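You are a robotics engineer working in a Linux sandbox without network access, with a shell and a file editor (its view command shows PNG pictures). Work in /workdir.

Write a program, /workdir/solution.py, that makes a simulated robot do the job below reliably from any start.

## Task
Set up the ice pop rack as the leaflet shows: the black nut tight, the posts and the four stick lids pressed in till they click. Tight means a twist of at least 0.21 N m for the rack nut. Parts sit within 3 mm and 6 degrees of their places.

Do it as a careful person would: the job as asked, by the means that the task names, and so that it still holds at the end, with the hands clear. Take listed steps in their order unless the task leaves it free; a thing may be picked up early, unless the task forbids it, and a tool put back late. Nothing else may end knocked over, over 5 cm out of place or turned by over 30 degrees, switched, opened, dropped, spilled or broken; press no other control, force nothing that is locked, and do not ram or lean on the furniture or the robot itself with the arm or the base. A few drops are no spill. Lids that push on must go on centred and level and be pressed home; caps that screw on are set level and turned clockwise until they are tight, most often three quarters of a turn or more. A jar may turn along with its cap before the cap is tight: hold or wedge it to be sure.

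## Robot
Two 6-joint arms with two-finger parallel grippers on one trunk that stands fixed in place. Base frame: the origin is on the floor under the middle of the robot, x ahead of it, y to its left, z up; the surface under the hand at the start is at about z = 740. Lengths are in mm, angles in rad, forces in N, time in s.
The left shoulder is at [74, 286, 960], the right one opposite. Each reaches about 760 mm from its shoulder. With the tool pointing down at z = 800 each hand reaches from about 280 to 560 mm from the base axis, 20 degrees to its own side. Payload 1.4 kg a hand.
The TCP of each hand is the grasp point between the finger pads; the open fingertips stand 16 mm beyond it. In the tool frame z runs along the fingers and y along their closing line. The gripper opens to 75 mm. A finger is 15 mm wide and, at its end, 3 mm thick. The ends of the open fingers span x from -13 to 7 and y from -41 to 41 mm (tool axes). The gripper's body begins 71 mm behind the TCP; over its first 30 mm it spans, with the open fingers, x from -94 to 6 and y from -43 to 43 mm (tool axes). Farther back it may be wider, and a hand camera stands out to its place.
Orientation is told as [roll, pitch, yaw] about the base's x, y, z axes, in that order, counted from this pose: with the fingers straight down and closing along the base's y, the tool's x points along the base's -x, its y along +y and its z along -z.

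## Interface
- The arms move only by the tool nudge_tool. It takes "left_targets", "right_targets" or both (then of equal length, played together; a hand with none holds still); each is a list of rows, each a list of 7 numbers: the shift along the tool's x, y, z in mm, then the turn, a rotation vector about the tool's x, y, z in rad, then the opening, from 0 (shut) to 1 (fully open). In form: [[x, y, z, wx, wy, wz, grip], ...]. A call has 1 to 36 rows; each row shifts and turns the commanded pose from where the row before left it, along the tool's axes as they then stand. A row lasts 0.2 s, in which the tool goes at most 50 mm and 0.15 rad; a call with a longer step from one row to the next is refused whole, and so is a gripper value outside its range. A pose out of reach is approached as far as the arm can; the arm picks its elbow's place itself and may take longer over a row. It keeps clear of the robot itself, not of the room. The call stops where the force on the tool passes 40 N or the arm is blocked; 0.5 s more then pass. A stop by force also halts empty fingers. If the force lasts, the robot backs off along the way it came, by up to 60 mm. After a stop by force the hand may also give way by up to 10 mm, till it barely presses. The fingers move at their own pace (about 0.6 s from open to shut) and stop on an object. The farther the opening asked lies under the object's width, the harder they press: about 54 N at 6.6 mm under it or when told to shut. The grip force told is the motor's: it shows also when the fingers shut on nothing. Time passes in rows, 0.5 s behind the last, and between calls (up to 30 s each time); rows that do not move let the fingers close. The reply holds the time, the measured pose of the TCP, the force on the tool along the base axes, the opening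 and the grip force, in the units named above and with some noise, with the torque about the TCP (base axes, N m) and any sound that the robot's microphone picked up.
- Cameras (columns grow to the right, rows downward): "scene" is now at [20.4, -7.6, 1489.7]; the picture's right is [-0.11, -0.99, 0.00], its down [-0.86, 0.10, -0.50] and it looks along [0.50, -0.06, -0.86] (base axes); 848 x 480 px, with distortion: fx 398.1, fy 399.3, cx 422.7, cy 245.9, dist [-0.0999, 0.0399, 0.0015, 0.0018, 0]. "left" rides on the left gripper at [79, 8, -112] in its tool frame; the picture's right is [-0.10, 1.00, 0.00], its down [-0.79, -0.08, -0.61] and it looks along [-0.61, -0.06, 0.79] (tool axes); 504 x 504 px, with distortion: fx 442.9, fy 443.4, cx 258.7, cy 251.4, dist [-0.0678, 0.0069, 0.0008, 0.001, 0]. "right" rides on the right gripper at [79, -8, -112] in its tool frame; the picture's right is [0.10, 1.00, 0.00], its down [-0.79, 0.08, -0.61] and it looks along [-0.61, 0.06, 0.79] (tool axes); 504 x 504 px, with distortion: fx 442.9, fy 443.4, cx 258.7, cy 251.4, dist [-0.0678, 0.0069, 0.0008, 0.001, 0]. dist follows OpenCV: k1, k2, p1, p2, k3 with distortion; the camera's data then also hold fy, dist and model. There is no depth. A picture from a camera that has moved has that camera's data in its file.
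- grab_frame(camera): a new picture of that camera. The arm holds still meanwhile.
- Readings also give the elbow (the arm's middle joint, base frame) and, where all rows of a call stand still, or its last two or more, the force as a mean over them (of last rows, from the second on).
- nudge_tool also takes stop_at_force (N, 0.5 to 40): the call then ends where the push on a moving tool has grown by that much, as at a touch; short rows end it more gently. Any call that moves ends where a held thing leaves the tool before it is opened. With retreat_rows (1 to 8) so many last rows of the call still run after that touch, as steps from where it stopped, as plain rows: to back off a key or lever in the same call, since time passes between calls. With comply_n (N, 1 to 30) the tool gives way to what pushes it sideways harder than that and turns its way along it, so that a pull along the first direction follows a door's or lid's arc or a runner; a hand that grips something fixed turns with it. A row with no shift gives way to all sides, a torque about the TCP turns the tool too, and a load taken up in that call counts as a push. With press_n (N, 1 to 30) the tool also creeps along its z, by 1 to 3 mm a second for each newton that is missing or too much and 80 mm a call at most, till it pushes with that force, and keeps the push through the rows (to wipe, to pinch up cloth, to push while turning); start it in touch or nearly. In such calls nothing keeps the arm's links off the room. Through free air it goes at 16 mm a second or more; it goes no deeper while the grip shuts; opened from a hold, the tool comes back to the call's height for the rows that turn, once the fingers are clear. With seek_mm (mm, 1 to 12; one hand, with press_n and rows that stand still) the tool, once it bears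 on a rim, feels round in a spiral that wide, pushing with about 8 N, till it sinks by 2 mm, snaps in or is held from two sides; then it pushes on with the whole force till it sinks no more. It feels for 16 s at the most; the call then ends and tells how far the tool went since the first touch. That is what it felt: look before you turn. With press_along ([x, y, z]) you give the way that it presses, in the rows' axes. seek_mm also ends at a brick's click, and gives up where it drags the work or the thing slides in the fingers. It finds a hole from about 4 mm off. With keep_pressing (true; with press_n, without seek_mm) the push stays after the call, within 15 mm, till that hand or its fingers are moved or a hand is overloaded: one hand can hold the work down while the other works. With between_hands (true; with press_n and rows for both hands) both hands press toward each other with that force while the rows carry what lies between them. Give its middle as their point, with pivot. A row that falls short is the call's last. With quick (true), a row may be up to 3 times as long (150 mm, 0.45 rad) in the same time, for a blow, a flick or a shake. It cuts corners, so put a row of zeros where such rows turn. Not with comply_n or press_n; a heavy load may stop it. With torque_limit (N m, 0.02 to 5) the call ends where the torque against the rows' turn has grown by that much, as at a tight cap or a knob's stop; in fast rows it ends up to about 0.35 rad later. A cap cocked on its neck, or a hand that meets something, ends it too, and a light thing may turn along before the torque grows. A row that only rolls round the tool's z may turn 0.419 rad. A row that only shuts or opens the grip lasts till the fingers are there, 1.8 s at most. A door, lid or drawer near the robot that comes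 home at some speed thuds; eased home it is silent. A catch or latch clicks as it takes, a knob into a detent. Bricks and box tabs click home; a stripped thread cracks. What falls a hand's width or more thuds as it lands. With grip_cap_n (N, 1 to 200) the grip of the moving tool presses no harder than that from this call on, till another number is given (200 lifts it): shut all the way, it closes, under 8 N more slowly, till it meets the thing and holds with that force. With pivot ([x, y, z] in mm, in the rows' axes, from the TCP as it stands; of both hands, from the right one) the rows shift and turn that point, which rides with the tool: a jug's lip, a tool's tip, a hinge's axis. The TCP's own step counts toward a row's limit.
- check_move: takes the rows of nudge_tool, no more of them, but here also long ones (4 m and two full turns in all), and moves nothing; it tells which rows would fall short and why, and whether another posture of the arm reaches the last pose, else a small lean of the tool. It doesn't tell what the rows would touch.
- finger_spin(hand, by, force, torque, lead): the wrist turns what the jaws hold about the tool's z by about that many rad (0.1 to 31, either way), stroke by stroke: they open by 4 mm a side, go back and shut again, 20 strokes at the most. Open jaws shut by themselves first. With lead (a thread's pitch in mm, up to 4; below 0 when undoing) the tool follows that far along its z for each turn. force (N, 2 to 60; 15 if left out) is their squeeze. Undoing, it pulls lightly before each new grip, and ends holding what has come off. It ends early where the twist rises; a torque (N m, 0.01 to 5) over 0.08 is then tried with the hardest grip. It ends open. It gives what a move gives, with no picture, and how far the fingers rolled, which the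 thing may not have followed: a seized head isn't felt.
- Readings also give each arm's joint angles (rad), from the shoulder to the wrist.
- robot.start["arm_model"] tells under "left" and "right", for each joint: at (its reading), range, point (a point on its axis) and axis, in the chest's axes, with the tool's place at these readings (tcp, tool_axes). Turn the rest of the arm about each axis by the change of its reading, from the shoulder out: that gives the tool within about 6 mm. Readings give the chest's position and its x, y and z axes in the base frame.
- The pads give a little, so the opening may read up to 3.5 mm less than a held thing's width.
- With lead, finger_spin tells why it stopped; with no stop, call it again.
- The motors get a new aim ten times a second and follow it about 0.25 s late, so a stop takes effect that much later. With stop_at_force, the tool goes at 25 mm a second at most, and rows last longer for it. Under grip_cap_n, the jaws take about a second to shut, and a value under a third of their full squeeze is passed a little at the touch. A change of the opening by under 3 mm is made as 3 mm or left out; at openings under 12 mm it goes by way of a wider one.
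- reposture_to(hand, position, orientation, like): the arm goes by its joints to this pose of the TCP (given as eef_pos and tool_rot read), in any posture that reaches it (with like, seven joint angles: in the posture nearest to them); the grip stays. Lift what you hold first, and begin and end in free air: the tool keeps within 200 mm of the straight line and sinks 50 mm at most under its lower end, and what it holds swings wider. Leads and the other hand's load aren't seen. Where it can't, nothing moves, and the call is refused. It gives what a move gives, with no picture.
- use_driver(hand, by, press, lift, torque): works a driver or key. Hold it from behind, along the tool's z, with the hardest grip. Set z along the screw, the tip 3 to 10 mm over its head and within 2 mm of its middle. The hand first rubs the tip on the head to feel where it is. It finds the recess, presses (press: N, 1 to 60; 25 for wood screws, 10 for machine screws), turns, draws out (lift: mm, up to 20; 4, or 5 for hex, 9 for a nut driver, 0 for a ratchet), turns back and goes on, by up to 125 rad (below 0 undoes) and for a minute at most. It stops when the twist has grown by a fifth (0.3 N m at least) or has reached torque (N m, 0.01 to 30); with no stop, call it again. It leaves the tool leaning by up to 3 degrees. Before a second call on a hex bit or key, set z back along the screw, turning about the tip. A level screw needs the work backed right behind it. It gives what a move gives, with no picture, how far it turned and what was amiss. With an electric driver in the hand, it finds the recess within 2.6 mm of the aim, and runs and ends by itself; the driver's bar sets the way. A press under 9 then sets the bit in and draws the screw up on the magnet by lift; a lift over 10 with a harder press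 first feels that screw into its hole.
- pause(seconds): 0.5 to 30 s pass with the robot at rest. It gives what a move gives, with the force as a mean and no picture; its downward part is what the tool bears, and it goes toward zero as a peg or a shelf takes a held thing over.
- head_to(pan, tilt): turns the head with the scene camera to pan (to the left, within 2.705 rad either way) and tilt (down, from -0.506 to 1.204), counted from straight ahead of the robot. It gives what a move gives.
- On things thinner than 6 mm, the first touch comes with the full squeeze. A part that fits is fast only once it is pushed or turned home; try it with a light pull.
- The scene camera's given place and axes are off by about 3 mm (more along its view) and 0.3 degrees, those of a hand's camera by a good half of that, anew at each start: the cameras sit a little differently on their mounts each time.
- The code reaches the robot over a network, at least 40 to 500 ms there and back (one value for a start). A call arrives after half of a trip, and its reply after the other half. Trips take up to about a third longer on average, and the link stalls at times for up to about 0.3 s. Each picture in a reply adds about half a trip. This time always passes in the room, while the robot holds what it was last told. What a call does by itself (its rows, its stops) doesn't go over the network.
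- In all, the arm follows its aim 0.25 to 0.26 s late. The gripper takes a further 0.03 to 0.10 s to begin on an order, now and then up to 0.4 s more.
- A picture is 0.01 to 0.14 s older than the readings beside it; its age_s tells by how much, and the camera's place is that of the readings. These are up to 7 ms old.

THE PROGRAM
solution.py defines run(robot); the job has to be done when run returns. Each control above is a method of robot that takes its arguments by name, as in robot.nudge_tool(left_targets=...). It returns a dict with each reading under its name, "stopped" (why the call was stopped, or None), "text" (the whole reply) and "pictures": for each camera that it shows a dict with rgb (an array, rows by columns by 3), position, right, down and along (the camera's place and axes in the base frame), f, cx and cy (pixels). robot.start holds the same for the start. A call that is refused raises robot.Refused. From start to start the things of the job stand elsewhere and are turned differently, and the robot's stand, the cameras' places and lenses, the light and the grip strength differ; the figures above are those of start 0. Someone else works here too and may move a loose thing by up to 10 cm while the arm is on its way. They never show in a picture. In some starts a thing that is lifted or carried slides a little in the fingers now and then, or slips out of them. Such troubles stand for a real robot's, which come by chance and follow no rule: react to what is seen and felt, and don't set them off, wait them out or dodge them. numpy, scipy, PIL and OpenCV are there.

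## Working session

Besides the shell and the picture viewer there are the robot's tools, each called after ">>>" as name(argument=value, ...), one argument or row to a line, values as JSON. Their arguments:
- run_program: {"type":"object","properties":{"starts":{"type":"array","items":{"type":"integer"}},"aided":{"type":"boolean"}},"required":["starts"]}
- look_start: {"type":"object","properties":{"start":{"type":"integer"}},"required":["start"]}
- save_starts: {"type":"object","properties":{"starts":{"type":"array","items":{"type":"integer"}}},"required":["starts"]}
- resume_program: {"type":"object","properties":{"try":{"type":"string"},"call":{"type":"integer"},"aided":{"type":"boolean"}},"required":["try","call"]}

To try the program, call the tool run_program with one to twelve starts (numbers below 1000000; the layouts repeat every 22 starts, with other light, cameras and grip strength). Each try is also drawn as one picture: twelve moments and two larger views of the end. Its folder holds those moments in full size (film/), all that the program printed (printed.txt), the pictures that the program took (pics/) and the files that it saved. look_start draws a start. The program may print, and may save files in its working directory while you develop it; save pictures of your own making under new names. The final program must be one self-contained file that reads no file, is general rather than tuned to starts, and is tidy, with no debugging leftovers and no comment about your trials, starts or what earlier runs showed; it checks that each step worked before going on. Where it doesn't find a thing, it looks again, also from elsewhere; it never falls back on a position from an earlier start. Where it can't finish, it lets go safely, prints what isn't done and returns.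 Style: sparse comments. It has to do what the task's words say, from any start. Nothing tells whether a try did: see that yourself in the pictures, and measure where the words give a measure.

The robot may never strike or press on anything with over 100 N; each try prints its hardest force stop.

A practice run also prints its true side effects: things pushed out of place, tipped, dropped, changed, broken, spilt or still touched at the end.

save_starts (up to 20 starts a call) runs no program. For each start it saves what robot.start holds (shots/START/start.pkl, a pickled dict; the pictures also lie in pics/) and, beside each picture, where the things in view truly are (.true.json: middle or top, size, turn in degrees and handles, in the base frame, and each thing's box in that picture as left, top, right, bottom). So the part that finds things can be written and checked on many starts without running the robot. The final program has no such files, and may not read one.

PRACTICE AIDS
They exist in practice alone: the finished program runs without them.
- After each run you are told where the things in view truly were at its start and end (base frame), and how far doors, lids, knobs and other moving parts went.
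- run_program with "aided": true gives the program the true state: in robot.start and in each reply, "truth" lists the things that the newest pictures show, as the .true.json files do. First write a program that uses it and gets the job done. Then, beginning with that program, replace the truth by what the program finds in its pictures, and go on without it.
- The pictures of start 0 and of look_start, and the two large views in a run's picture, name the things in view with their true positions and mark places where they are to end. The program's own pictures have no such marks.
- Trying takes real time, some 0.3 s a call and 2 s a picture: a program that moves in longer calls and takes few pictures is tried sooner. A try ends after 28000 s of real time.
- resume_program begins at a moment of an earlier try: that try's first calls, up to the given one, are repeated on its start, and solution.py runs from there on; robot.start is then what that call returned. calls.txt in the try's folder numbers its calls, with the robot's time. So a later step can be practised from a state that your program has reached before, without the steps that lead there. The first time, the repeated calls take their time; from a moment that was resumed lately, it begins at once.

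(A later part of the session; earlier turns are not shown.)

```bash
cd /workdir; cat > dev/mont.py <<'E'
import sys, cv2, numpy as np
d=sys.argv[1]; ns=sys.argv[2:]
ims=[cv2.imread(f"/workdir/runs/{d}/ov/{int(n):04d}.jpg") for n in ns]
c=min(len(ims),3)
while len(ims)%c: ims.append(np.zeros_like(ims[0]))
cv2.imwrite("/tmp/m.png",np.vstack([np.hstack(ims[i:i+c]) for i in range(0,len(ims),c)]))
E
python dev/mont.py 013_start0 290 292 299 303 305 402 410 412 418; cd runs; awk '$1>=381 && $1<=480' 013_start0/log.txt | cut -c1-210
```

```text
381   0.0      look 0.1s round lid 0.93 d1.5;
382 769.6      - r 1 at [ 531.8 -330.   829.1] lag [-1.1  0.5 -3.9] [-0.2 -0.1 -0.1] F [0.5 0.  0.5] Tz 0.03 w 20.2 grip_c=200  
383 770.5      - r 1 at [ 529.5 -331.1  824. ] lag [-0.2  0.8 -3. ] [-0.4 -0.3 -0.2] F [ 0.2  0.9 -0.2] Tz -0.02 w 20.2  
384 772.3      - r 6 at [ 555.  -333.6  791.7] lag [ 0.3  1.4 -0.9] [-0.2 -0.2 -0.2] F [ 0.1 -0.7 -0.1] Tz 0.01 w 20.2  
385 773.1      - r 1 at [ 556.1 -332.4  793.2] lag [-0.2  0.7 -0.2] [ 0.1 -0.  -0.3] F [ 0.2 -0.3 -0.6] Tz 0.01 w 20.2  
386 775.1      - r 6 at [ 566.8 -334.1  780. ] lag [ 1.2  0.6 -1.9] [ 0.1 -0.  -0.1] F [-0.7  0.1  0.3] Tz 0.05 w 20.2 stop_a=10  
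387 776.1      - r 1 at [ 567.4 -334.   779.4] lag [ 0.6  0.5 -1.3] [ 0.  -0.1 -0. ] F [-0.6  0.4 -0.7] Tz -0.02 w 4.7 grip_c=200  
388 777.6      - r 4 at [ 566.3 -334.4  803.9] lag [1.  1.1 0.2] [ 0.  -0.2 -0.3] F [-0.3 -0.6 -1.2] Tz 0.00 w 4.7 held [ 592.6 -336.4  787.2]  
389   0.0      look 0.2s round lid 0.94 d0.7;
389   0.0    J.put round lid[ 592.4 -336.2  786.7] l110 right w6 pitch150 skew0 cost12.7
390 783.1      - r 22 at [288.1 -57.1 797.7] lag [ 1.9  1.5 -2.4] [-0.1  0.3 -0.3] F [0.3 0.7 0.2] Tz -0.01 w 4.7 held [286.3 -30.7 780.7]  
390 783.1      J.lower right table[288.3 -29.2 763.3] l110 False
391   0.0        look 0.3s mold board 0.71 d1.2; round lid 0.94 d0.2;
392 784.7        - r 3 at [290.9 -56.5 787.1] lag [ 1.6  1.9 -1.3] [ 0.2  0.1 -0.2] F [-0.3  0.5  0.3] Tz -0.01 w 4.9 held [289.  -30.1 769.9]  
393 785.5        - r 1 at [291.2 -55.7 787.5] lag [ 0.5  1.9 -0.4] [ 0.3  0.1 -0.2] F [ 1.2 -0.1 -1. ] Tz -0.02 w 4.9 held [289.4 -29.2 770.4]  
394 786.4        - r 1 at [289.  -55.7 787.3] lag [1.6 1.8 0.6] [ 0.3 -0.  -0.2] F [ 0.6  0.3 -0.3] Tz -0.02 w 4.9 held [287.2 -29.2 770.2]  
395 787.2        - r 1 at [290.7 -55.6 789. ] lag [1.  1.7 0.1] [ 0.2 -0.   0. ] F [ 0.2 -0.8 -0.5] Tz 0.01 w 4.9 held [289.  -29.1 771.9]  
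396 788.8        - r 5 at [289.9 -55.2 779.8] lag [ 1.2  1.2 -1.4] [ 0.2 -0.1  0.1] F [ 0.5 -1.2  2.4] Tz 0.02 w 4.9 held [288.1 -28.7 762.7] stop_a=10  
397 789.6      - r 1 at [290.  -54.9 780.3] lag [ 0.9  1.4 -0.5] [ 0.2 -0.   0. ] F [-0.9 -0.4 -0.7] Tz 0.00 w 4.9 held [288.2 -28.4 763.2]  
398 791.0      - r 1 at [290.5 -54.3 780.9] lag [ 0.4  0.8 -1.1] [ 0.2 -0.  -0. ] F [ 0.1  0.4 -0.6] Tz 0.01 w 13.9 held [288.7 -27.8 763.8] grip_c=200  
399 792.8      - r 6 at [298.1 -91.8 827.1] lag [ 1.3  0.7 -0.5] [ 0.2 -0.4  0.2] F [ 0.2 -0.1 -1.5] Tz -0.01 w 13.9  
399 792.8    J.pick round lid[288.3 -29.1 763.2] l110 left w14 pitch60 skew0 cost3.7
400 798.8      - r 23 at [ 197.8 -498.3  982.6] lag [ 0.7  1.1 -0.2] [-0.1  0.1 -0.5] F [-0.6  0.8 -0.4] Tz -0.02 w 75.0  
401 803.8      - l 22 at [287.6  57.7 796.6] lag [ 0.7 -2.9  2.1] [-0.1 -0.1 -0.4] F [ 0.9 -0.7  0.2] Tz 0.02 w 75.0  
402   0.0      look 0.4s lid board 0.66 d3.3; flat lid 0.72 d3.1; flat lid 0.78 d3.0; round lid 0.84 d4.5;
403 805.6      - l 1 at [288.5  59.5 796.6] lag [ 0.9 -2.9  2.4] [-0.2 -0.2 -0.3] F [-0.1 -0.1  0. ] Tz 0.02 w 28.2 grip_c=200  
404 806.8      - l 3 at [289.7  50.8 800.7] lag [ 0.6 -2.6  2.1] [ 0.2 -0.3 -0.2] F [-0.8  0.2 -0.2] Tz 0.00 w 28.2  
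405 808.6      - l 6 at [288.4  20.5 773.3] lag [ 1.6 -2.   2.3] [-0.  -0.2  0.2] F [-0.6  0.7  0.7] Tz 0.00 w 28.2  
406 809.4      - l 1 at [289.9  21.1 773.6] lag [ 1.2 -1.7  2.4] [-0.1 -0.   0.1] F [-0.3  0.3 -0.1] Tz 0.01 w 28.2  
407 811.2      - l 6 at [289.    5.9 759.7] lag [ 1.7 -1.4  3.1] [-0.   0.   0.2] F [0.  1.2 0.5] Tz -0.02 w 28.2 stop_a=10  
408 812.3      - l 1 at [289.5   6.  759.7] lag [ 1.2 -1.5  3. ] [-0.1 -0.  -0.1] F [ 0.3  0.2 -0.3] Tz -0.02 w 12.4 grip_c=200  
409 813.7      - l 4 at [289.1   6.2 783.9] lag [ 1.5 -1.9  3.3] [-0.2 -0.   0.1] F [-0.6  1.2 -0.9] Tz -0.02 w 12.4 held [288.8 -32.  786.8]  
410   0.0      look 0.3s base 0.61 d0.9; lid board 0.76 d1.0; flat lid 0.78 d0.9; round lid 0.77 d1.5;
410   0.0    J.put round lid[288.6 -33.8 785.8] l108 left w14 pitch60 skew0 cost3.7
411 820.3      - l 27 at [407.4 -47.8 941. ] lag [ 0.5 -2.5  2.7] [ 0.1 -0.8 -0.1] F [ 0.1 -0.9  0.7] Tz -0.01 w 12.4 held [416.4 -45.8 902.3]  
411 820.3      J.lower left base[417.7 -48.5 840. ] l0 False
412   0.0        look 0.3s base 0.79 d0.8; mold board 0.82 d1.2; round lid 0.82 d0.8;
413 822.0        - l 3 at [408.1 -50.2 937.3] lag [ 0.9 -3.1  0.7] [-0.2 -0.4 -0.2] F [-1.7  0.6  1.2] Tz 0.04 w 12.4 held [417.6 -47.5 899.5]  
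414 822.8        - l 1 at [408.2 -50.6 936.6] lag [ 1.2 -3.6  0.1] [-0.5 -0.  -0.1] F [-3.7 -0.8  2.9] Tz -0.03 w 12.4 held [417.7 -48.  898.7]  
415 823.6        - l 1 at [408.4 -51.3 936.2] lag [ 1.4 -3.3 -0.1] [-0.9  0.2 -0. ] F [-4.3  1.8  2.8] Tz 0.00 w 12.4 held [417.8 -48.5 898.3]  
416 825.2        - l 5 at [407.6 -51.8 931.8] lag [ 2.6 -2.7 -6. ] [-1.6  1.4 -0.1] F [-7.  0.  7.] Tz 0.02 w 12.4 held [417.7 -48.8 894. ] stop_a=10  
417 826.5        - l 3 at [407.4 -52.7 932.7] lag [ 1.6 -2.4 -1.1] [-1.1  0.3 -0.1] F [-4.9  3.   3. ] Tz 0.01 w 12.4 held [417.6 -49.5 895. ]  
418   0.0        look 0.3s base 0.75 d1.1; mold board 0.82 d0.8; round lid 0.82 d0.4;
419 828.1        - l 3 at [408.  -51.8 933.5] lag [ 0.8 -1.1  0.6] [-1.   0.4 -0.1] F [-2.9 -2.2  1.6] Tz -0.01 w 12.4 held [417.4 -49.4 896. ]  
420 828.9        - l 1 at [407.4 -50.4 934.1] lag [ 0.5 -1.3  2.1] [-0.6  0.3 -0.1] F [-1.2 -0.9 -0.1] Tz 0.00 w 12.4 held [416.7 -48.1 896.5]  
421 829.8        - l 1 at [407.3 -50.2 934.3] lag [ 0.3 -1.8  3.3] [-0.3  0.1 -0.2] F [-0.2 -0.7  0.2] Tz 0.02 w 12.4 held [416.4 -47.8 896.8]  
422 830.6        - l 1 at [407.1 -50.3 934.3] lag [ 0.3 -2.2  4.6] [ 0.1 -0.2 -0.2] F [-0.3  0.1 -0.5] Tz 0.02 w 12.4 held [416.2 -48.  896.7]  
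423 832.0        - l 4 at [407.  -51.6 932.5] lag [ 0.7 -1.4 -2.4] [-0.4  0.3 -0.3] F [-4.5 -1.1  5.2] Tz 0.03 w 12.4 held [416.7 -48.7 895.1] stop_a=10  
424 833.2        - l 3 at [407.4 -52.6 934.6] lag [-0.1 -1.2  2.4] [-0.  -0.1 -0.2] F [-2.1 -0.6 -0.1] Tz 0.02 w 12.4 held [417.2 -49.7 897.2]  
425 834.5        - l 3 at [409.  -52.6 934.5] lag [ 0.4 -1.   3.5] [-0.3  0.  -0.1] F [-2.4 -0.5  1.1] Tz 0.01 w 12.4 held [418.5 -49.9 897. ]  
426 835.3        - l 1 at [409.4 -52.5 934.9] lag [ 0.2 -0.8  4.1] [-0.3 -0.4 -0. ] F [-1.5 -0.9 -0.1] Tz -0.03 w 12.4 held [418.4 -50.  897.3]  
427 836.1        - l 1 at [409.5 -52.3 935.1] lag [-0.1 -0.9  4.6] [-0.2 -0.6  0.3] F [-1.8 -2.2  0.3] Tz 0.01 w 12.4 held [418.8 -49.9 897.5]  
428 837.7        - l 5 at [408.3 -52.3 932.1] lag [ 1.2 -1.3 -2.1] [-0.2  0.3  0.2] F [-5.1 -1.2  4.7] Tz -0.02 w 12.4 held [418.3 -49.8 894.8] stop_a=10  
429 839.0        - l 3 at [407.6 -52.8 933.6] lag [ 0.6 -0.4  3. ] [-0.2 -0.5  0.1] F [-2.2 -0.8  0.3] Tz 0.01 w 12.4 held [417.7 -50.3 896.3]  
430 840.3        - l 3 at [409.3 -51.4 934.6] lag [0.1 2.  3.9] [ 0.5 -0.1  0.1] F [-2.9 -2.3  1. ] Tz 0.00 w 12.4 held [418.9 -49.3 897.1]  
431 841.5        - l 3 at [408.7 -48.3 935.6] lag [-0.   1.3  3.8] [ 1.2 -0.2  0.3] F [ 0.3 -1.7  0.4] Tz -0.02 w 12.4 held [418.  -46.2 898.1]  
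432 842.3        - l 1 at [409.  -47.6 936.2] lag [-0.5  0.   3.2] [ 0.6 -0.5  0.3] F [-0.8  0.7  0.1] Tz -0.03 w 12.4 held [418.2 -44.7 898.7]  
433 843.6        - l 3 at [408.3 -48.  935.2] lag [-0.3 -0.9  3.6] [ 0.3 -0.6  0.4] F [-1.6 -1.4  1.1] Tz -0.02 w 12.4 held [417.7 -45.3 897.7]  
434 845.2        - l 5 at [407.2 -49.4 932. ] lag [ 1.4 -0.4 -2.9] [-0.6  0.2  0.1] F [-6.3 -0.5  5.2] Tz 0.01 w 12.4 held [417.1 -46.3 894.7] stop_a=10  
435 846.4        - l 3 at [406.2 -49.6 933.5] lag [ 0.8 -0.8  2.2] [-0.  -0.2  0.2] F [-2.2 -2.7  1.4] Tz -0.01 w 12.4 held [416.3 -46.2 896.2]  
436 847.7        - l 3 at [407.1 -51.7 934.7] lag [ 0.2 -1.4  3.1] [-0.3  0.  -0.1] F [-0.9  1.  -0.6] Tz -0.02 w 12.4 held [416.6 -48.9 897.2]  
437 848.5        - l 1 at [407.2 -51.8 935.1] lag [-0.6 -2.2  3.6] [-0.2 -0.2  0.1] F [-0.1  0.9 -0.3] Tz -0.01 w 12.4 held [416.5 -49.4 897.5]  
438 849.3        - l 1 at [406.3 -52.7 936.6] lag [-0.5 -1.8  2.7] [-0.  -0.4 -0.2] F [0.5 2.6 0.1] Tz 0.01 w 12.4 held [415.5 -50.2 899. ]  
439 850.1        - l 1 at [406.8 -51.9 934.4] lag [-0.8 -2.4  3.7] [-0.3 -0.5  0.2] F [-0.5 -0.7  0.4] Tz -0.02 w 12.4 held [416.1 -49.3 896.9]  
440 851.6        - l 4 at [406.3 -52.7 932.1] lag [-0.2 -2.5 -2.9] [-0.7  0.7 -0.2] F [-2.1  0.4  3.1] Tz 0.01 w 12.4 held [416.4 -49.9 894.8] stop_a=10  
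441 852.8        - l 3 at [406.7 -53.4 933.2] lag [-1.2 -1.9  2.5] [-0.5 -0.4  0.2] F [-1.2  1.1  1. ] Tz 0.00 w 12.4 held [417.  -50.5 896. ]  
442   0.0        look 0.3s base 0.79 d0.4; mold board 0.82 d0.4; round lid 0.86 d0.2;
443 854.4        - l 3 at [409.  -52.  933.9] lag [ 1.  -0.8  3.9] [-0.1 -0.2  0. ] F [-0.8 -1.3  0. ] Tz 0.04 w 12.4 held [418.4 -49.6 896.6]  
444 855.3        - l 1 at [410.7 -51.9 935.2] lag [1.3 0.  4. ] [-0.1 -0.4  0.3] F [-2.  -1.4  1.4] Tz -0.01 w 12.4 held [420.  -49.4 897.8]  
445 856.1        - l 1 at [411.2 -51.  935.8] lag [ 1.1 -0.1  3.6] [ 0.  -0.4  0.5] F [-3.1 -2.1  1.4] Tz 0.03 w 12.4 held [420.6 -48.6 898.5]  
446 857.7        - l 5 at [410.8 -51.6 932.4] lag [ 1.6  0.1 -3.6] [0.1 0.6 0.2] F [-6.6 -1.1  5.8] Tz -0.02 w 12.4 held [420.8 -49.1 895.3] stop_a=10  
447 858.9        - l 3 at [410.9 -52.  934. ] lag [1.  0.2 2. ] [ 0.1 -0.4  0.2] F [-2.8 -0.3  1.2] Tz 0.02 w 12.4 held [420.9 -49.4 896.8]  
448 860.2        - l 3 at [408.4 -49.5 934.4] lag [-1.   0.6  2.9] [0.7 0.1 0. ] F [-1.5 -4.   1.4] Tz -0.07 w 12.4 held [418.1 -47.3 897.1]  
449 861.4        - l 3 at [405.7 -47.8 934.8] lag [-0.5 -0.2  3.6] [-0.  -0.4  0.1] F [ 0.4  0.6 -0.9] Tz -0.02 w 12.4 held [414.7 -44.7 897.4]  
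450 862.6        - l 3 at [406.4 -47.  934.5] lag [-0.8 -2.1  4.5] [-0.3 -0.6  0.2] F [-0.2  1.8 -0.4] Tz -0.02 w 12.4 held [415.6 -44.3 897.2]  
451 863.4        - l 1 at [405.8 -48.8 935.5] lag [-0.3 -2.2  4.4] [-0.2 -0.6  0.3] F [-0.8  2.4 -0.7] Tz 0.01 w 12.4 held [415.1 -46.4 898.1]  
452 865.1        - l 5 at [406.3 -48.9 932.1] lag [ 0.  -2.6 -2.4] [-0.4  0.9 -0.3] F [-2.1  0.1  2.9] Tz -0.01 w 12.4 held [416.6 -46.  895.1] stop_a=10  
453 866.3        - l 3 at [406.4 -48.7 933.5] lag [-0.3 -2.4  3.1] [-0.4 -0.4  0.1] F [-2.1 -1.4  1.4] Tz 0.05 w 12.4 held [416.8 -45.7 896.4]  
454 867.5        - l 3 at [409.1 -54.2 936.3] lag [-0.8 -2.3  2.2] [-0.6  0.2 -0.2] F [-0.9  0.7 -0.1] Tz 0.00 w 12.4 held [418.9 -51.5 899.1]  
455 868.4        - l 1 at [408.8 -55.2 933.9] lag [-1.2 -1.3  3.6] [-0.2 -0.1  0.1] F [ 0.3 -0.4  0.5] Tz 0.00 w 12.4 held [418.  -52.9 896.5]  
456 869.2        - l 1 at [407.8 -53.3 935.5] lag [-0.7 -1.9  3.6] [-0.3 -0.5 -0.1] F [ 0.5  0.8 -0.4] Tz -0.02 w 12.4 held [416.9 -50.6 898.1]  
457 870.0        - l 1 at [408.7 -54.1 935.2] lag [-0.9 -2.   3.8] [-0.1 -0.5 -0.1] F [ 0.5 -0.8 -0.4] Tz 0.02 w 12.4 held [418.  -51.6 897.8]  
458 871.6        - l 5 at [408.2 -54.3 932.1] lag [-0.2 -2.2 -2.9] [-0.   0.8 -0.4] F [-2.6 -0.6  3.2] Tz 0.03 w 12.4 held [418.4 -51.7 894.9] stop_a=10  
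459 872.9        - l 3 at [408.  -54.7 933.2] lag [-0.6 -1.7  2.7] [-0.1 -0.1 -0.2] F [-0.9 -0.5  1.4] Tz 0.01 w 12.4 held [418.5 -52.1 896.1]  
460 874.1        - l 3 at [409.8 -50.  934.7] lag [ 0.3 -0.2  3.3] [ 0.5  0.3 -0.1] F [ 0.6 -2.5  0.8] Tz -0.03 w 12.4 held [419.4 -47.9 897.4]  
461 875.3        - l 3 at [410.6 -48.8 934.8] lag [0.1 0.3 3.9] [ 0.8 -0.1  0.3] F [-1.8 -1.   0. ] Tz 0.00 w 12.4 held [419.7 -46.5 897.3]  
462 876.2        - l 1 at [410.2 -47.3 935.4] lag [ 0.2 -0.7  4.1] [ 0.4 -0.6  0.4] F [-0.4  0.3  0. ] Tz 0.01 w 12.4 held [419.3 -44.5 897.9]  
463 877.0        - l 1 at [410.3 -47.7 935.3] lag [ 0.3 -1.1  4.2] [-0.4 -0.7 -0.1] F [-2.8  1.7  2.5] Tz -0.02 w 12.4 held [419.6 -44.5 898. ]  
464 878.6        - l 5 at [409.8 -47.5 932.3] lag [ 1.5 -2.4 -2.6] [-1.1  0.8 -0.2] F [-5.8  0.4  6.3] Tz -0.01 w 12.4 held [420.1 -44.4 895.3] stop_a=10  
465 879.8        - l 3 at [409.1 -46.8 934.2] lag [ 1.  -1.8  2.4] [-0.4 -0.5  0.1] F [-2.2 -1.4  1.8] Tz 0.01 w 12.4 held [419.6 -43.9 897.2]  
466 881.1        - l 3 at [406.1 -51.4 934.7] lag [-0.2 -1.9  3. ] [-0.3 -0.1 -0.1] F [0.3 1.2 0.1] Tz 0.04 w 12.4 held [415.7 -49.  897.4]  
467 881.9        - l 1 at [404.9 -51.2 934.3] lag [-0.4 -2.2  4.1] [-0.3 -0.3 -0.1] F [ 0.4  1.2 -0.6] Tz -0.01 w 12.4 held [414.1 -48.6 897. ]  
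468 882.7        - l 1 at [405.2 -51.3 935.3] lag [-0.8 -2.3  4.2] [-0.3 -0.4 -0.2] F [ 0.4  0.  -0.5] Tz 0.00 w 12.4 held [414.4 -48.7 897.9]  
469 884.4        - l 5 at [404.4 -51.2 931.4] lag [-0.1 -2.9 -1.8] [-0.7  0.8 -0.4] F [-0.7  1.3  2.4] Tz 0.00 w 12.4 held [414.6 -48.3 894.3] stop_a=10  
470 885.6        - l 3 at [403.7 -51.4 932.7] lag [-0.1 -2.1  2.9] [-0.2 -0.2 -0.3] F [-0.4 -0.1  0.4] Tz 0.00 w 12.4 held [414.  -48.6 895.7]  
470 885.6        !! SETBACK the round lid does not go in
471 887.8    - l 8 at [ 403.8  -50.9 1021.1] lag [-1.3 -2.1  6. ] [-0.2 -0.6 -0. ] F [ 0.  -0.1 -0.5] Tz -0.01 w 12.4 held [414.  -48.1 983.9]  
472   0.0    look 0.3s mold board 0.77 d0.8; round lid 0.78 d0.7;
472   0.0    J.put round lid[413.6 -47.8 984.6] l1 left w14 pitch60 skew0 cost3.7
473 890.1      - l 4 at [408.2 -52.7 939.3] lag [ 0.7 -0.8  2.8] [ 0.2 -0.5  0.1] F [-0.6 -1.9  0.8] Tz -0.01 w 12.4 held [416.6 -47.7 902.2]  
473 890.1      J.lower left base[417.7 -48.4 840. ] l0 False
474   0.0        look 0.3s base 0.82 d1.9; mold board 0.79 d2.3; round lid 0.76 d1.0;
475 891.8        - l 3 at [410.2 -53.5 934.4] lag [-0.5 -0.7  3. ] [ 0.2 -0.7 -0.1] F [-1.   0.4  0. ] Tz 0.01 w 12.4 held [418.4 -48.5 897.7]  
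476 892.6        - l 1 at [409.2 -52.9 934.2] lag [-0.4 -1.2  3.6] [ 0.1 -0.8 -0.3] F [-0.9 -2.9  0.3] Tz 0.03 w 12.4 held [417.5 -47.8 897.5]  
477 894.1        - l 4 at [408.6 -53.9 931.6] lag [ 0.8 -0.8 -3.4] [-0.6  0.7  0.5] F [-4.3 -0.3  4.1] Tz 0.04 w 12.4 held [417.9 -48.6 895.2] stop_a=10  
478 895.3        - l 3 at [407.2 -54.5 932.4] lag [ 1.1 -0.6  2.7] [-0.2 -0.3  0.2] F [-3.5 -3.7  2.4] Tz 0.00 w 12.4 held [417.  -49.1 896.1]  
479   0.0        look 0.3s base 0.81 d0.6; mold board 0.79 d1.1; round lid 0.69 d0.4;
480 897.2        - l 4 at [409.4 -53.5 934.7] lag [-0.4 -0.5  2.2] [-0.3 -0.4  0.1] F [-0.6  2.1  0.1] Tz -0.02 w 12.4 held [417.5 -48.4 898. ]  
```

View /tmp/m.png

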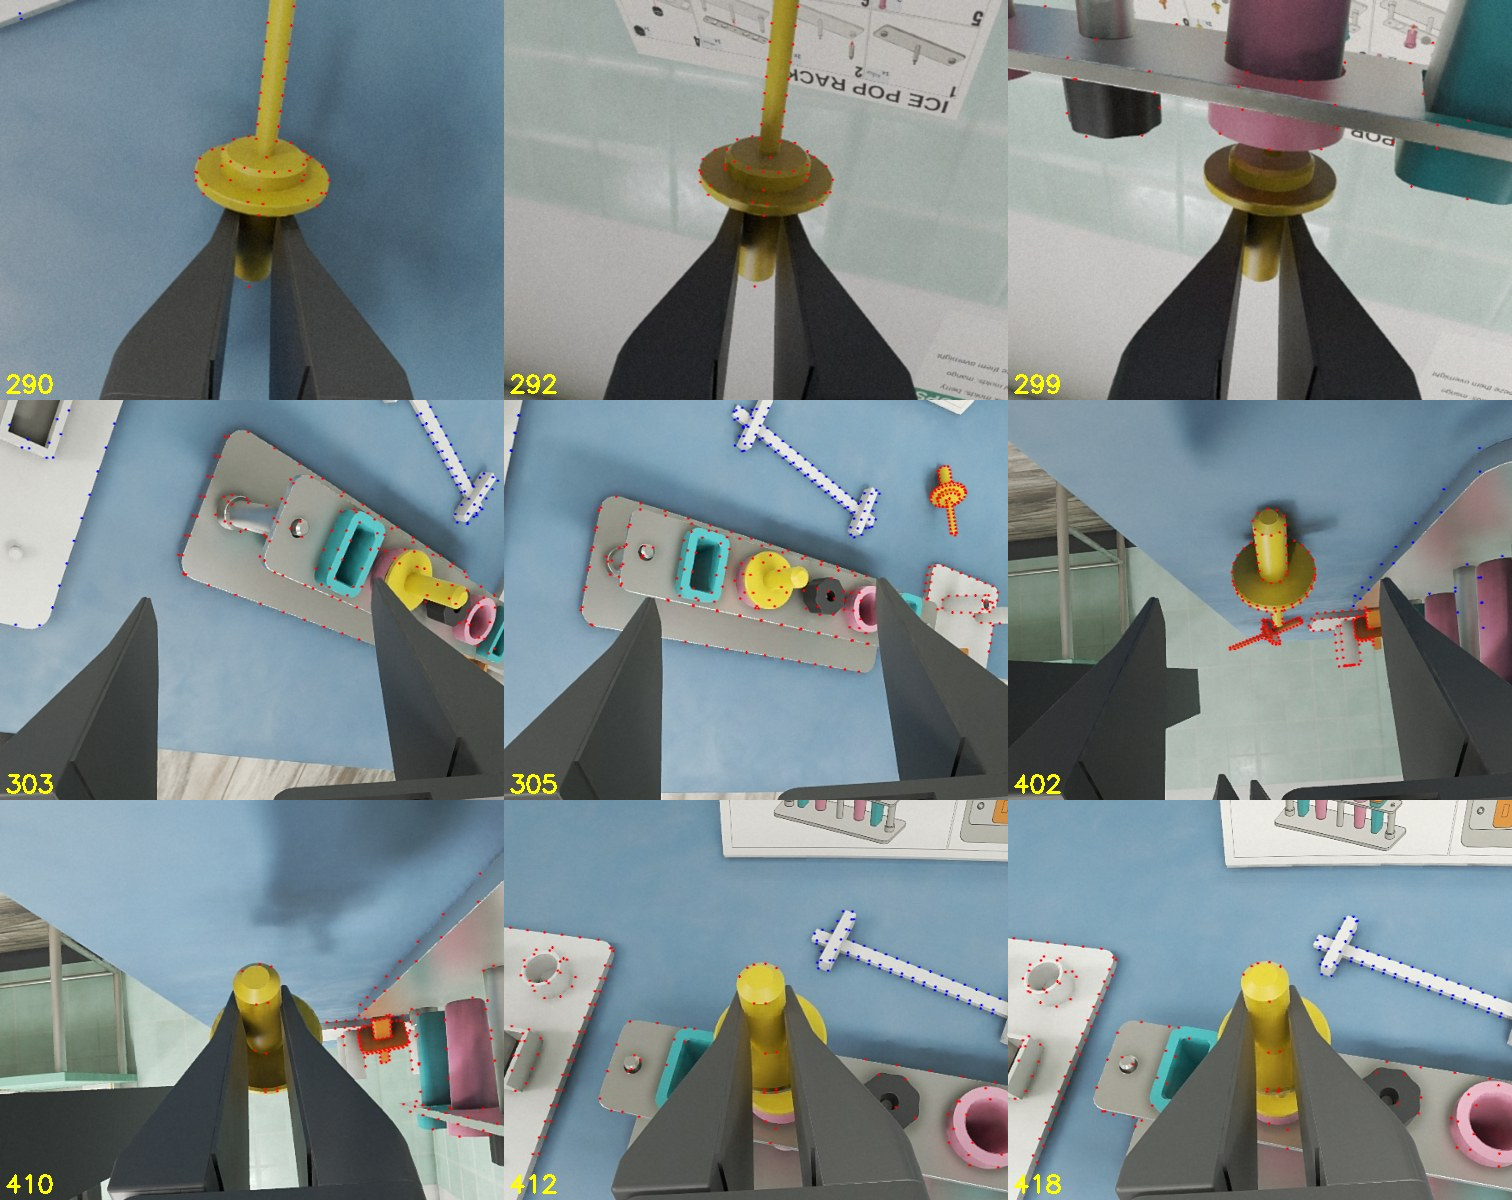

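```bash
cd /workdir/runs; for s in 0 1 2 3; do echo "=== $s"; awk '/J.screw/{f=1} f{print} /STATE \[\(.nut/{f=0}' 013_start$s/log.txt | tail -n 14 | cut -c1-260; done; awk '/J.screw/{f=1} f{print} /STATE \[\(.nut/{f=0}' 013_start1/log.txt | head -16 | cut -c1-200
```

```text
=== 0
182 383.3      - r 26 at [ 419.  -105.3  855.8] lag [ 0.6 -2.1  1.5] [-0.3  0.3  0.4] F [ 1.2  1.1 -0.5] Tz -0.01 w 46.1  
183 384.5      - r 3 at [ 418.5 -105.4  856.4] lag [ 1.4 -2.2  1.9] [-0.3  0.2  0.3] F [-1.8 -1.3  0.2] Tz -0.03 w 46.1  
184 386.3      - r 1 at [ 419.4 -104.6  857.2] lag [ 0.5 -3.   1.2] [-0.5  0.5 -0. ] F [-0.6  0.6  0. ] Tz 0.00 w 29.4 grip_c=8  
185 391.8      - r 26 at [ 416.2 -102.3  856.4] lag [0. 0. 0.] [0. 0. 0.] F [-0.5 -0.1 -0.1] Tz -0.03 w 29.0 torque=0.15  stopped in row 20 (right hand): the torque grew by the amount asked; the commanded pose is now the measured one
186 392.9      - r 1 at [ 416.2 -102.4  856.6] lag [ 0.   0.1 -0.1] [-0.   0.1  0.1] F [ 0.6 -0.2 -0.2] Tz -0.03 w 45.9 grip_c=200  
187 397.3      - r 19 at [ 420.4 -108.2  859.1] lag [ 0.3  0.5 -0.5] [ 0.1 -0.   0. ] F [-1.7 -0.5 -0.4] Tz -0.04 w 45.9  
187 397.3      J.tighten right (4, 4)
188 398.1        - r 1 at [ 419.8 -105.5  856.6] lag [-0.1  0.6 -0.4] [ 0.1 -0.2 -0.3] F [0.1 0.1 0. ] Tz 0.00 w 45.9  
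189 399.7        - r 1 at [ 420.1 -104.9  857. ] lag [-0.4 -0.  -0.7] [ 0.   0.2 -0.4] F [4.3 1.1 2. ] Tz 0.04 w 28.2 grip_c=200  
190 406.9        - r 36 at [ 420. -106.  857.] lag [0. 0. 0.] [0. 0. 0.] F [ 2.2 -0.5  0.3] Tz -0.02 w 28.2 torque=0.3  stopped in row 21 (right hand): the torque grew by the amount asked; the commanded pose is now the measured one
191 407.9        - r 1 at [ 420. -106.  857.] lag [0. 0. 0.] [0. 0. 0.] F [ 0.4 -0.5  0.4] Tz 0.01 w 46.2 grip_c=200  
192 409.7      - r 6 at [ 426.4 -117.5  912.9] lag [ 0.7 -1.3  1.6] [ 0.1 -0.1 -0.2] F [-1.3  0.2  0.1] Tz 0.02 w 46.2  
193   0.0    look 0.4s base 0.82 d0.9; mold board 0.68 d0.9; round mold 0.71 d0.8; nut 0.70 d2.1;
193   0.0  STATE [('nut', 0.0)] cpu 47
=== 1
235 484.0      - r 3 at [427.6 -49.5 855.2] lag [ 0.4 -0.1  0.4] [-0.1  0.2  0.4] F [-1.4 -0.3 -0.6] Tz -0.01 w 46.4  
236 484.9      - r 1 at [427.9 -49.3 855.8] lag [0.3 0.2 1.2] [-0.3  0.2  0.4] F [-0.7 -1.2 -0.2] Tz 0.04 w 46.4  
237 487.1      - r 1 at [428.1 -49.1 855.9] lag [0.1 0.  1. ] [ 0.1 -0.2  0.2] F [-2.4 -1.7  0.9] Tz -0.01 w 29.4 grip_c=8  
238 493.4      - r 23 at [424.9 -44.3 855.8] lag [0. 0. 0.] [0. 0. 0.] F [1.5 0.2 1.5] Tz -0.02 w 29.2 torque=0.15  stopped in row 23 (right hand): the torque grew by the amount asked; the commanded pose is now the measured one
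239 494.6      - r 1 at [424.8 -44.4 855.7] lag [0.1 0.1 0.1] [ 0.1 -0.1 -0.1] F [1.1 0.5 0.7] Tz 0.00 w 46.4 grip_c=200  
240 499.9      - r 23 at [427.6 -49.1 858.4] lag [ 0.6  0.4 -0.6] [ 0.1  0.2 -0.3] F [-0.8 -0.2 -0.4] Tz -0.02 w 46.4  
240 499.9      J.tighten right (4, 4)
241 500.9        - r 1 at [427.7 -48.5 855.9] lag [ 0.8 -0.2  0.2] [ 0.4  0.2 -0.7] F [0.5 0.2 0.5] Tz 0.03 w 46.4  
242 502.0        - r 1 at [427.9 -48.7 854.7] lag [0.6 0.  1.4] [ 0.1  0.  -0.4] F [-2.2  0.2  0.8] Tz -0.02 w 28.8 grip_c=200  
243 503.4        - r 36 at [427.6 -48.7 854.3] lag [0. 0. 0.] [0. 0. 0.] F [0.6 1.8 1.2] Tz 0.01 w 28.8 torque=0.3  stopped in row 3 (right hand): the torque grew by the amount asked; the commanded pose is now the measured one
244 504.5        - r 1 at [427.5 -48.5 854.3] lag [ 0.1 -0.2  0. ] [0. 0. 0.] F [-1.1  0.2 -0.1] Tz -0.01 w 45.8 grip_c=200  
245 506.4      - r 6 at [437.6 -61.5 912.8] lag [-0.3  0.1 -0.4] [ 0.1 -0.   0.1] F [-0.5 -0.3 -0.4] Tz 0.01 w 45.8  
246   0.0    look 0.4s base 0.79 d0.8; mold board 0.69 d0.8; round mold 0.79 d1.1; round mold 0.85 d1.7; nut 0.76 d1.5;
246   0.0  STATE [('nut', 0.0)] cpu 49
=== 2
216 479.9        - r 1 at [420.8 -50.8 853.4] lag [-0.9 -0.1 -0. ] [ 0.3  0.4 -0.6] F [-1.2 -1.1 -0.6] Tz 0.02 w 46.1 grip_c=200  
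217 483.2      - r 13 at [420.2 -48.9 857.1] lag [-0.4 -1.5 -0.5] [-0.2  0.1 -0.1] F [0.5 0.2 0.4] Tz 0.02 w 46.1  
218 484.0      - r 1 at [421.  -50.6 856.9] lag [-0.8 -1.2 -0.7] [-0.2 -0.2  0.2] F [ 1.7  1.1 -0.2] Tz -0.01 w 46.1  
219 486.1      - r 1 at [421.2 -50.9 856.6] lag [-1.  -0.9 -0.5] [-0.2  0.2 -0.1] F [ 0.5  0.3 -0.1] Tz 0.01 w 29.3 grip_c=8  
220 487.2      - r 27 at [420.3 -50.4 856.5] lag [0. 0. 0.] [0. 0. 0.] F [-1.2 -0.5  0.6] Tz -0.04 w 29.6 torque=0.15  stopped in row 2 (right hand): the torque grew by the amount asked; the commanded pose is now the measured one
221 488.2      - r 1 at [421.3 -50.  857. ] lag [-1.1 -0.3 -0.5] [0.1 0.1 0. ] F [-0.2 -0.3 -0.2] Tz -0.02 w 45.6 grip_c=200  
222 489.1      - r 1 at [420.7 -50.9 857. ] lag [-0.9 -0.5 -1.1] [-0.  -0.1 -0.1] F [-0.8  0.3  0.7] Tz -0.02 w 45.6  
222 489.1      J.tighten right (4, 4)
223 490.7        - r 1 at [420.5 -50.2 857.1] lag [-0.7 -1.2 -1.2] [-0.  -0.  -0.5] F [-2.2 -1.7  0.1] Tz 0.04 w 28.7 grip_c=200  
224 493.4        - r 36 at [420.5 -50.4 856.9] lag [0. 0. 0.] [0. 0. 0.] F [-0.7 -0.3 -0.6] Tz 0.02 w 28.7 torque=0.3  stopped in row 6 (right hand): the torque grew by the amount asked; the commanded pose is now the measured one
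225 494.4        - r 1 at [420.5 -50.3 857. ] lag [ 0.  -0.1 -0.1] [0. 0. 0.] F [ 0.1 -0.1  0.8] Tz -0.01 w 45.7 grip_c=200  
226 496.3      - r 6 at [431.2 -60.1 913.2] lag [-0.2 -0.2  0.8] [-0.1 -0.1 -0. ] F [-1.4 -0.4 -0.4] Tz -0.01 w 45.7  
227   0.0    look 0.4s base 0.63 d2.0; mold board 0.73 d2.5; round mold 0.74 d1.8; nut 0.73 d2.4;
227   0.0  STATE [('nut', 0.0)] cpu 48
=== 3
206 492.3      - r 29 at [362.2 -51.1 857. ] lag [-1.8  4.3 -0.9] [-0.  -0.3  0.1] F [-0.2  0.5 -0.3] Tz -0.01 w 46.4  
207 494.6      - r 1 at [362.1 -51.2 857.2] lag [-1.7  4.4 -1.1] [ 0.1 -0.3 -0.2] F [-0.6 -1.  -0.2] Tz -0.02 w 29.2 grip_c=8  
208 499.1      - r 29 at [363.3 -49.6 856.2] lag [0. 0. 0.] [0. 0. 0.] F [-0.7  1.1 -0.1] Tz 0.03 w 28.6 torque=0.15  stopped in row 15 (right hand): the torque grew by the amount asked; the commanded pose is now the measured one
209 500.4      - r 1 at [363.5 -49.8 856.2] lag [-0.2  0.2  0. ] [-0.  -0.  -0.3] F [-0.3  0.1  0.9] Tz -0.02 w 45.8 grip_c=200  
210 504.0      - r 14 at [358.9 -46.7 855. ] lag [0.4 0.4 1. ] [ 0.5 -0.1 -0.2] F [ 1.2  1.6 -0.5] Tz -0.04 w 45.8  
210 504.0      J.tighten right (4, 4)
211 505.4        - r 3 at [362.2 -51.3 858.2] lag [-0.5  1.2 -0.1] [0.2 0.2 0.1] F [1.6 0.3 0.2] Tz -0.04 w 45.8  
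212 506.5        - r 1 at [361.7 -50.4 857.9] lag [-0.9  1.1 -1. ] [-0.1  0.3 -0. ] F [-0.3 -0.9 -0.5] Tz 0.00 w 45.8  
213 508.3        - r 1 at [360.9 -50.1 856.9] lag [-0.1  0.8  0. ] [ 0.1 -0.1 -0.3] F [-1.5 -1.8 -0.7] Tz 0.06 w 28.6 grip_c=200  
214 515.4        - r 36 at [361.3 -50.2 856.8] lag [0. 0. 0.] [0. 0. 0.] F [-1.9 -0.8  1.6] Tz 0.05 w 28.6 torque=0.3  stopped in row 23 (right hand): the torque grew by the amount asked; the commanded pose is now the measured one
215 516.7        - r 1 at [361.3 -49.9 856.5] lag [ 0.  -0.3  0.3] [ 0.  -0.   0.1] F [0.4 0.7 0. ] Tz 0.03 w 45.6 grip_c=200  
216 518.8      - r 6 at [361. -49. 913.] lag [-0.2  0.4  2.6] [ 0.   0.1 -0.1] F [0.3 0.4 0.2] Tz -0.02 w 45.6  
217   0.0    look 0.3s base 0.84 d0.8; nut 0.71 d0.6; BAD flat mold 0.46/0.84
217   0.0  STATE [('nut', 0.0)] cpu 52
173 297.4    J.screw nut[426.  -46.7 851. ] l0
174 302.1      - l 18 at [205.3 489.9 974. ] lag [0.5 0.  6.8] [-0.2  0.5 -0.1] F [-0.1  0.4  0.2] Tz 0.03 w 74.8  
175 308.0      - r 26 at [434.6 -62.3 921.1] lag [1.9 1.2 0.6] [-0.   0.1  0.1] F [-1.1 -0.4 -0.5] Tz 0.04 w 74.5  
176   0.0      look 0.2s base 0.85 d1.1; mold board 0.78 d1.8; round mold 0.80 d2.4; nut 0.77 d0.4;
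177 309.8      - r 1 at [435.  -62.6 921.6] lag [1.8 1.4 0.5] [-0.   0.1  0.1] F [0.3 0.1 0. ] Tz -0.01 w 45.6 grip_c=200  
178 311.9      - r 7 at [429.  -48.4 865.6] lag [ 1.1  1.1 -1.6] [-0.1  0.2 -0.1] F [ 1.1 -1.   0.1] Tz -0.01 w 45.6  
179 312.9      - r 1 at [428.4 -49.2 862.7] lag [ 0.6  1.3 -0.7] [-0.1  0.2 -0.2] F [0.  0.6 0. ] Tz 0.05 w 45.6  
180 315.0      - r 1 at [428.2 -49.2 861.8] lag [0.8 1.2 0.2] [-0.2 -0.   0. ] F [ 0.2 -0.3  0. ] Tz 0.00 w 29.2 grip_c=8  
181 320.3      - r 23 at [424.4 -43.5 861.2] lag [ 1.8 -0.1  0.1] [-0.3 -0.2 -0.3] F [-2.1 -0.4  0.3] Tz 0.07 w 29.1 torque=0.15  
182 321.4      - r 1 at [425.6 -43.5 861.4] lag [ 0.6 -0.1 -0.1] [-0.4 -0.2 -0.1] F [ 0.2 -0.4 -0.1] Tz -0.02 w 46.0 grip_c=200  
183 326.9      - r 23 at [428.3 -48.1 862.1] lag [0.  0.3 0.1] [-0.2  0.2  0.3] F [-2.5 -1.6 -1.4] Tz 0.00 w 46.0  
184 328.2      - r 3 at [426.9 -48.5 861.9] lag [ 1.  -0.2  1.2] [-0.2 -0.   0.3] F [0.3 0.5 1.1] Tz -0.02 w 46.0  
185 330.4      - r 1 at [427.  -47.8 862.1] lag [ 0.9 -0.9  1. ] [-0.4  0.3 -0.1] F [2.1 1.1 0.6] Tz -0.01 w 29.2 grip_c=8  
186 335.7      - r 23 at [424.6 -44.9 862. ] lag [ 1.1 -0.7  0.9] [-0.3  0.3 -0.3] F [ 1.1 -0.4 -0.3] Tz 0.03 w 29.1 torque=0.15  
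187 336.8      - r 1 at [424.6 -44.6 863.4] lag [ 1.1 -0.9 -0.6] [-0.   0.2  0.1] F [-0.3 -1.1  0.9] Tz -0.01 w 46.0 grip_c=200  
188 342.2      - r 23 at [428.2 -49.  863.9] lag [ 0.5 -0.2 -0.4] [0.1 0.1 0.4] F [-0.3 -1.4  0.2] Tz -0.02 w 46.0  
```

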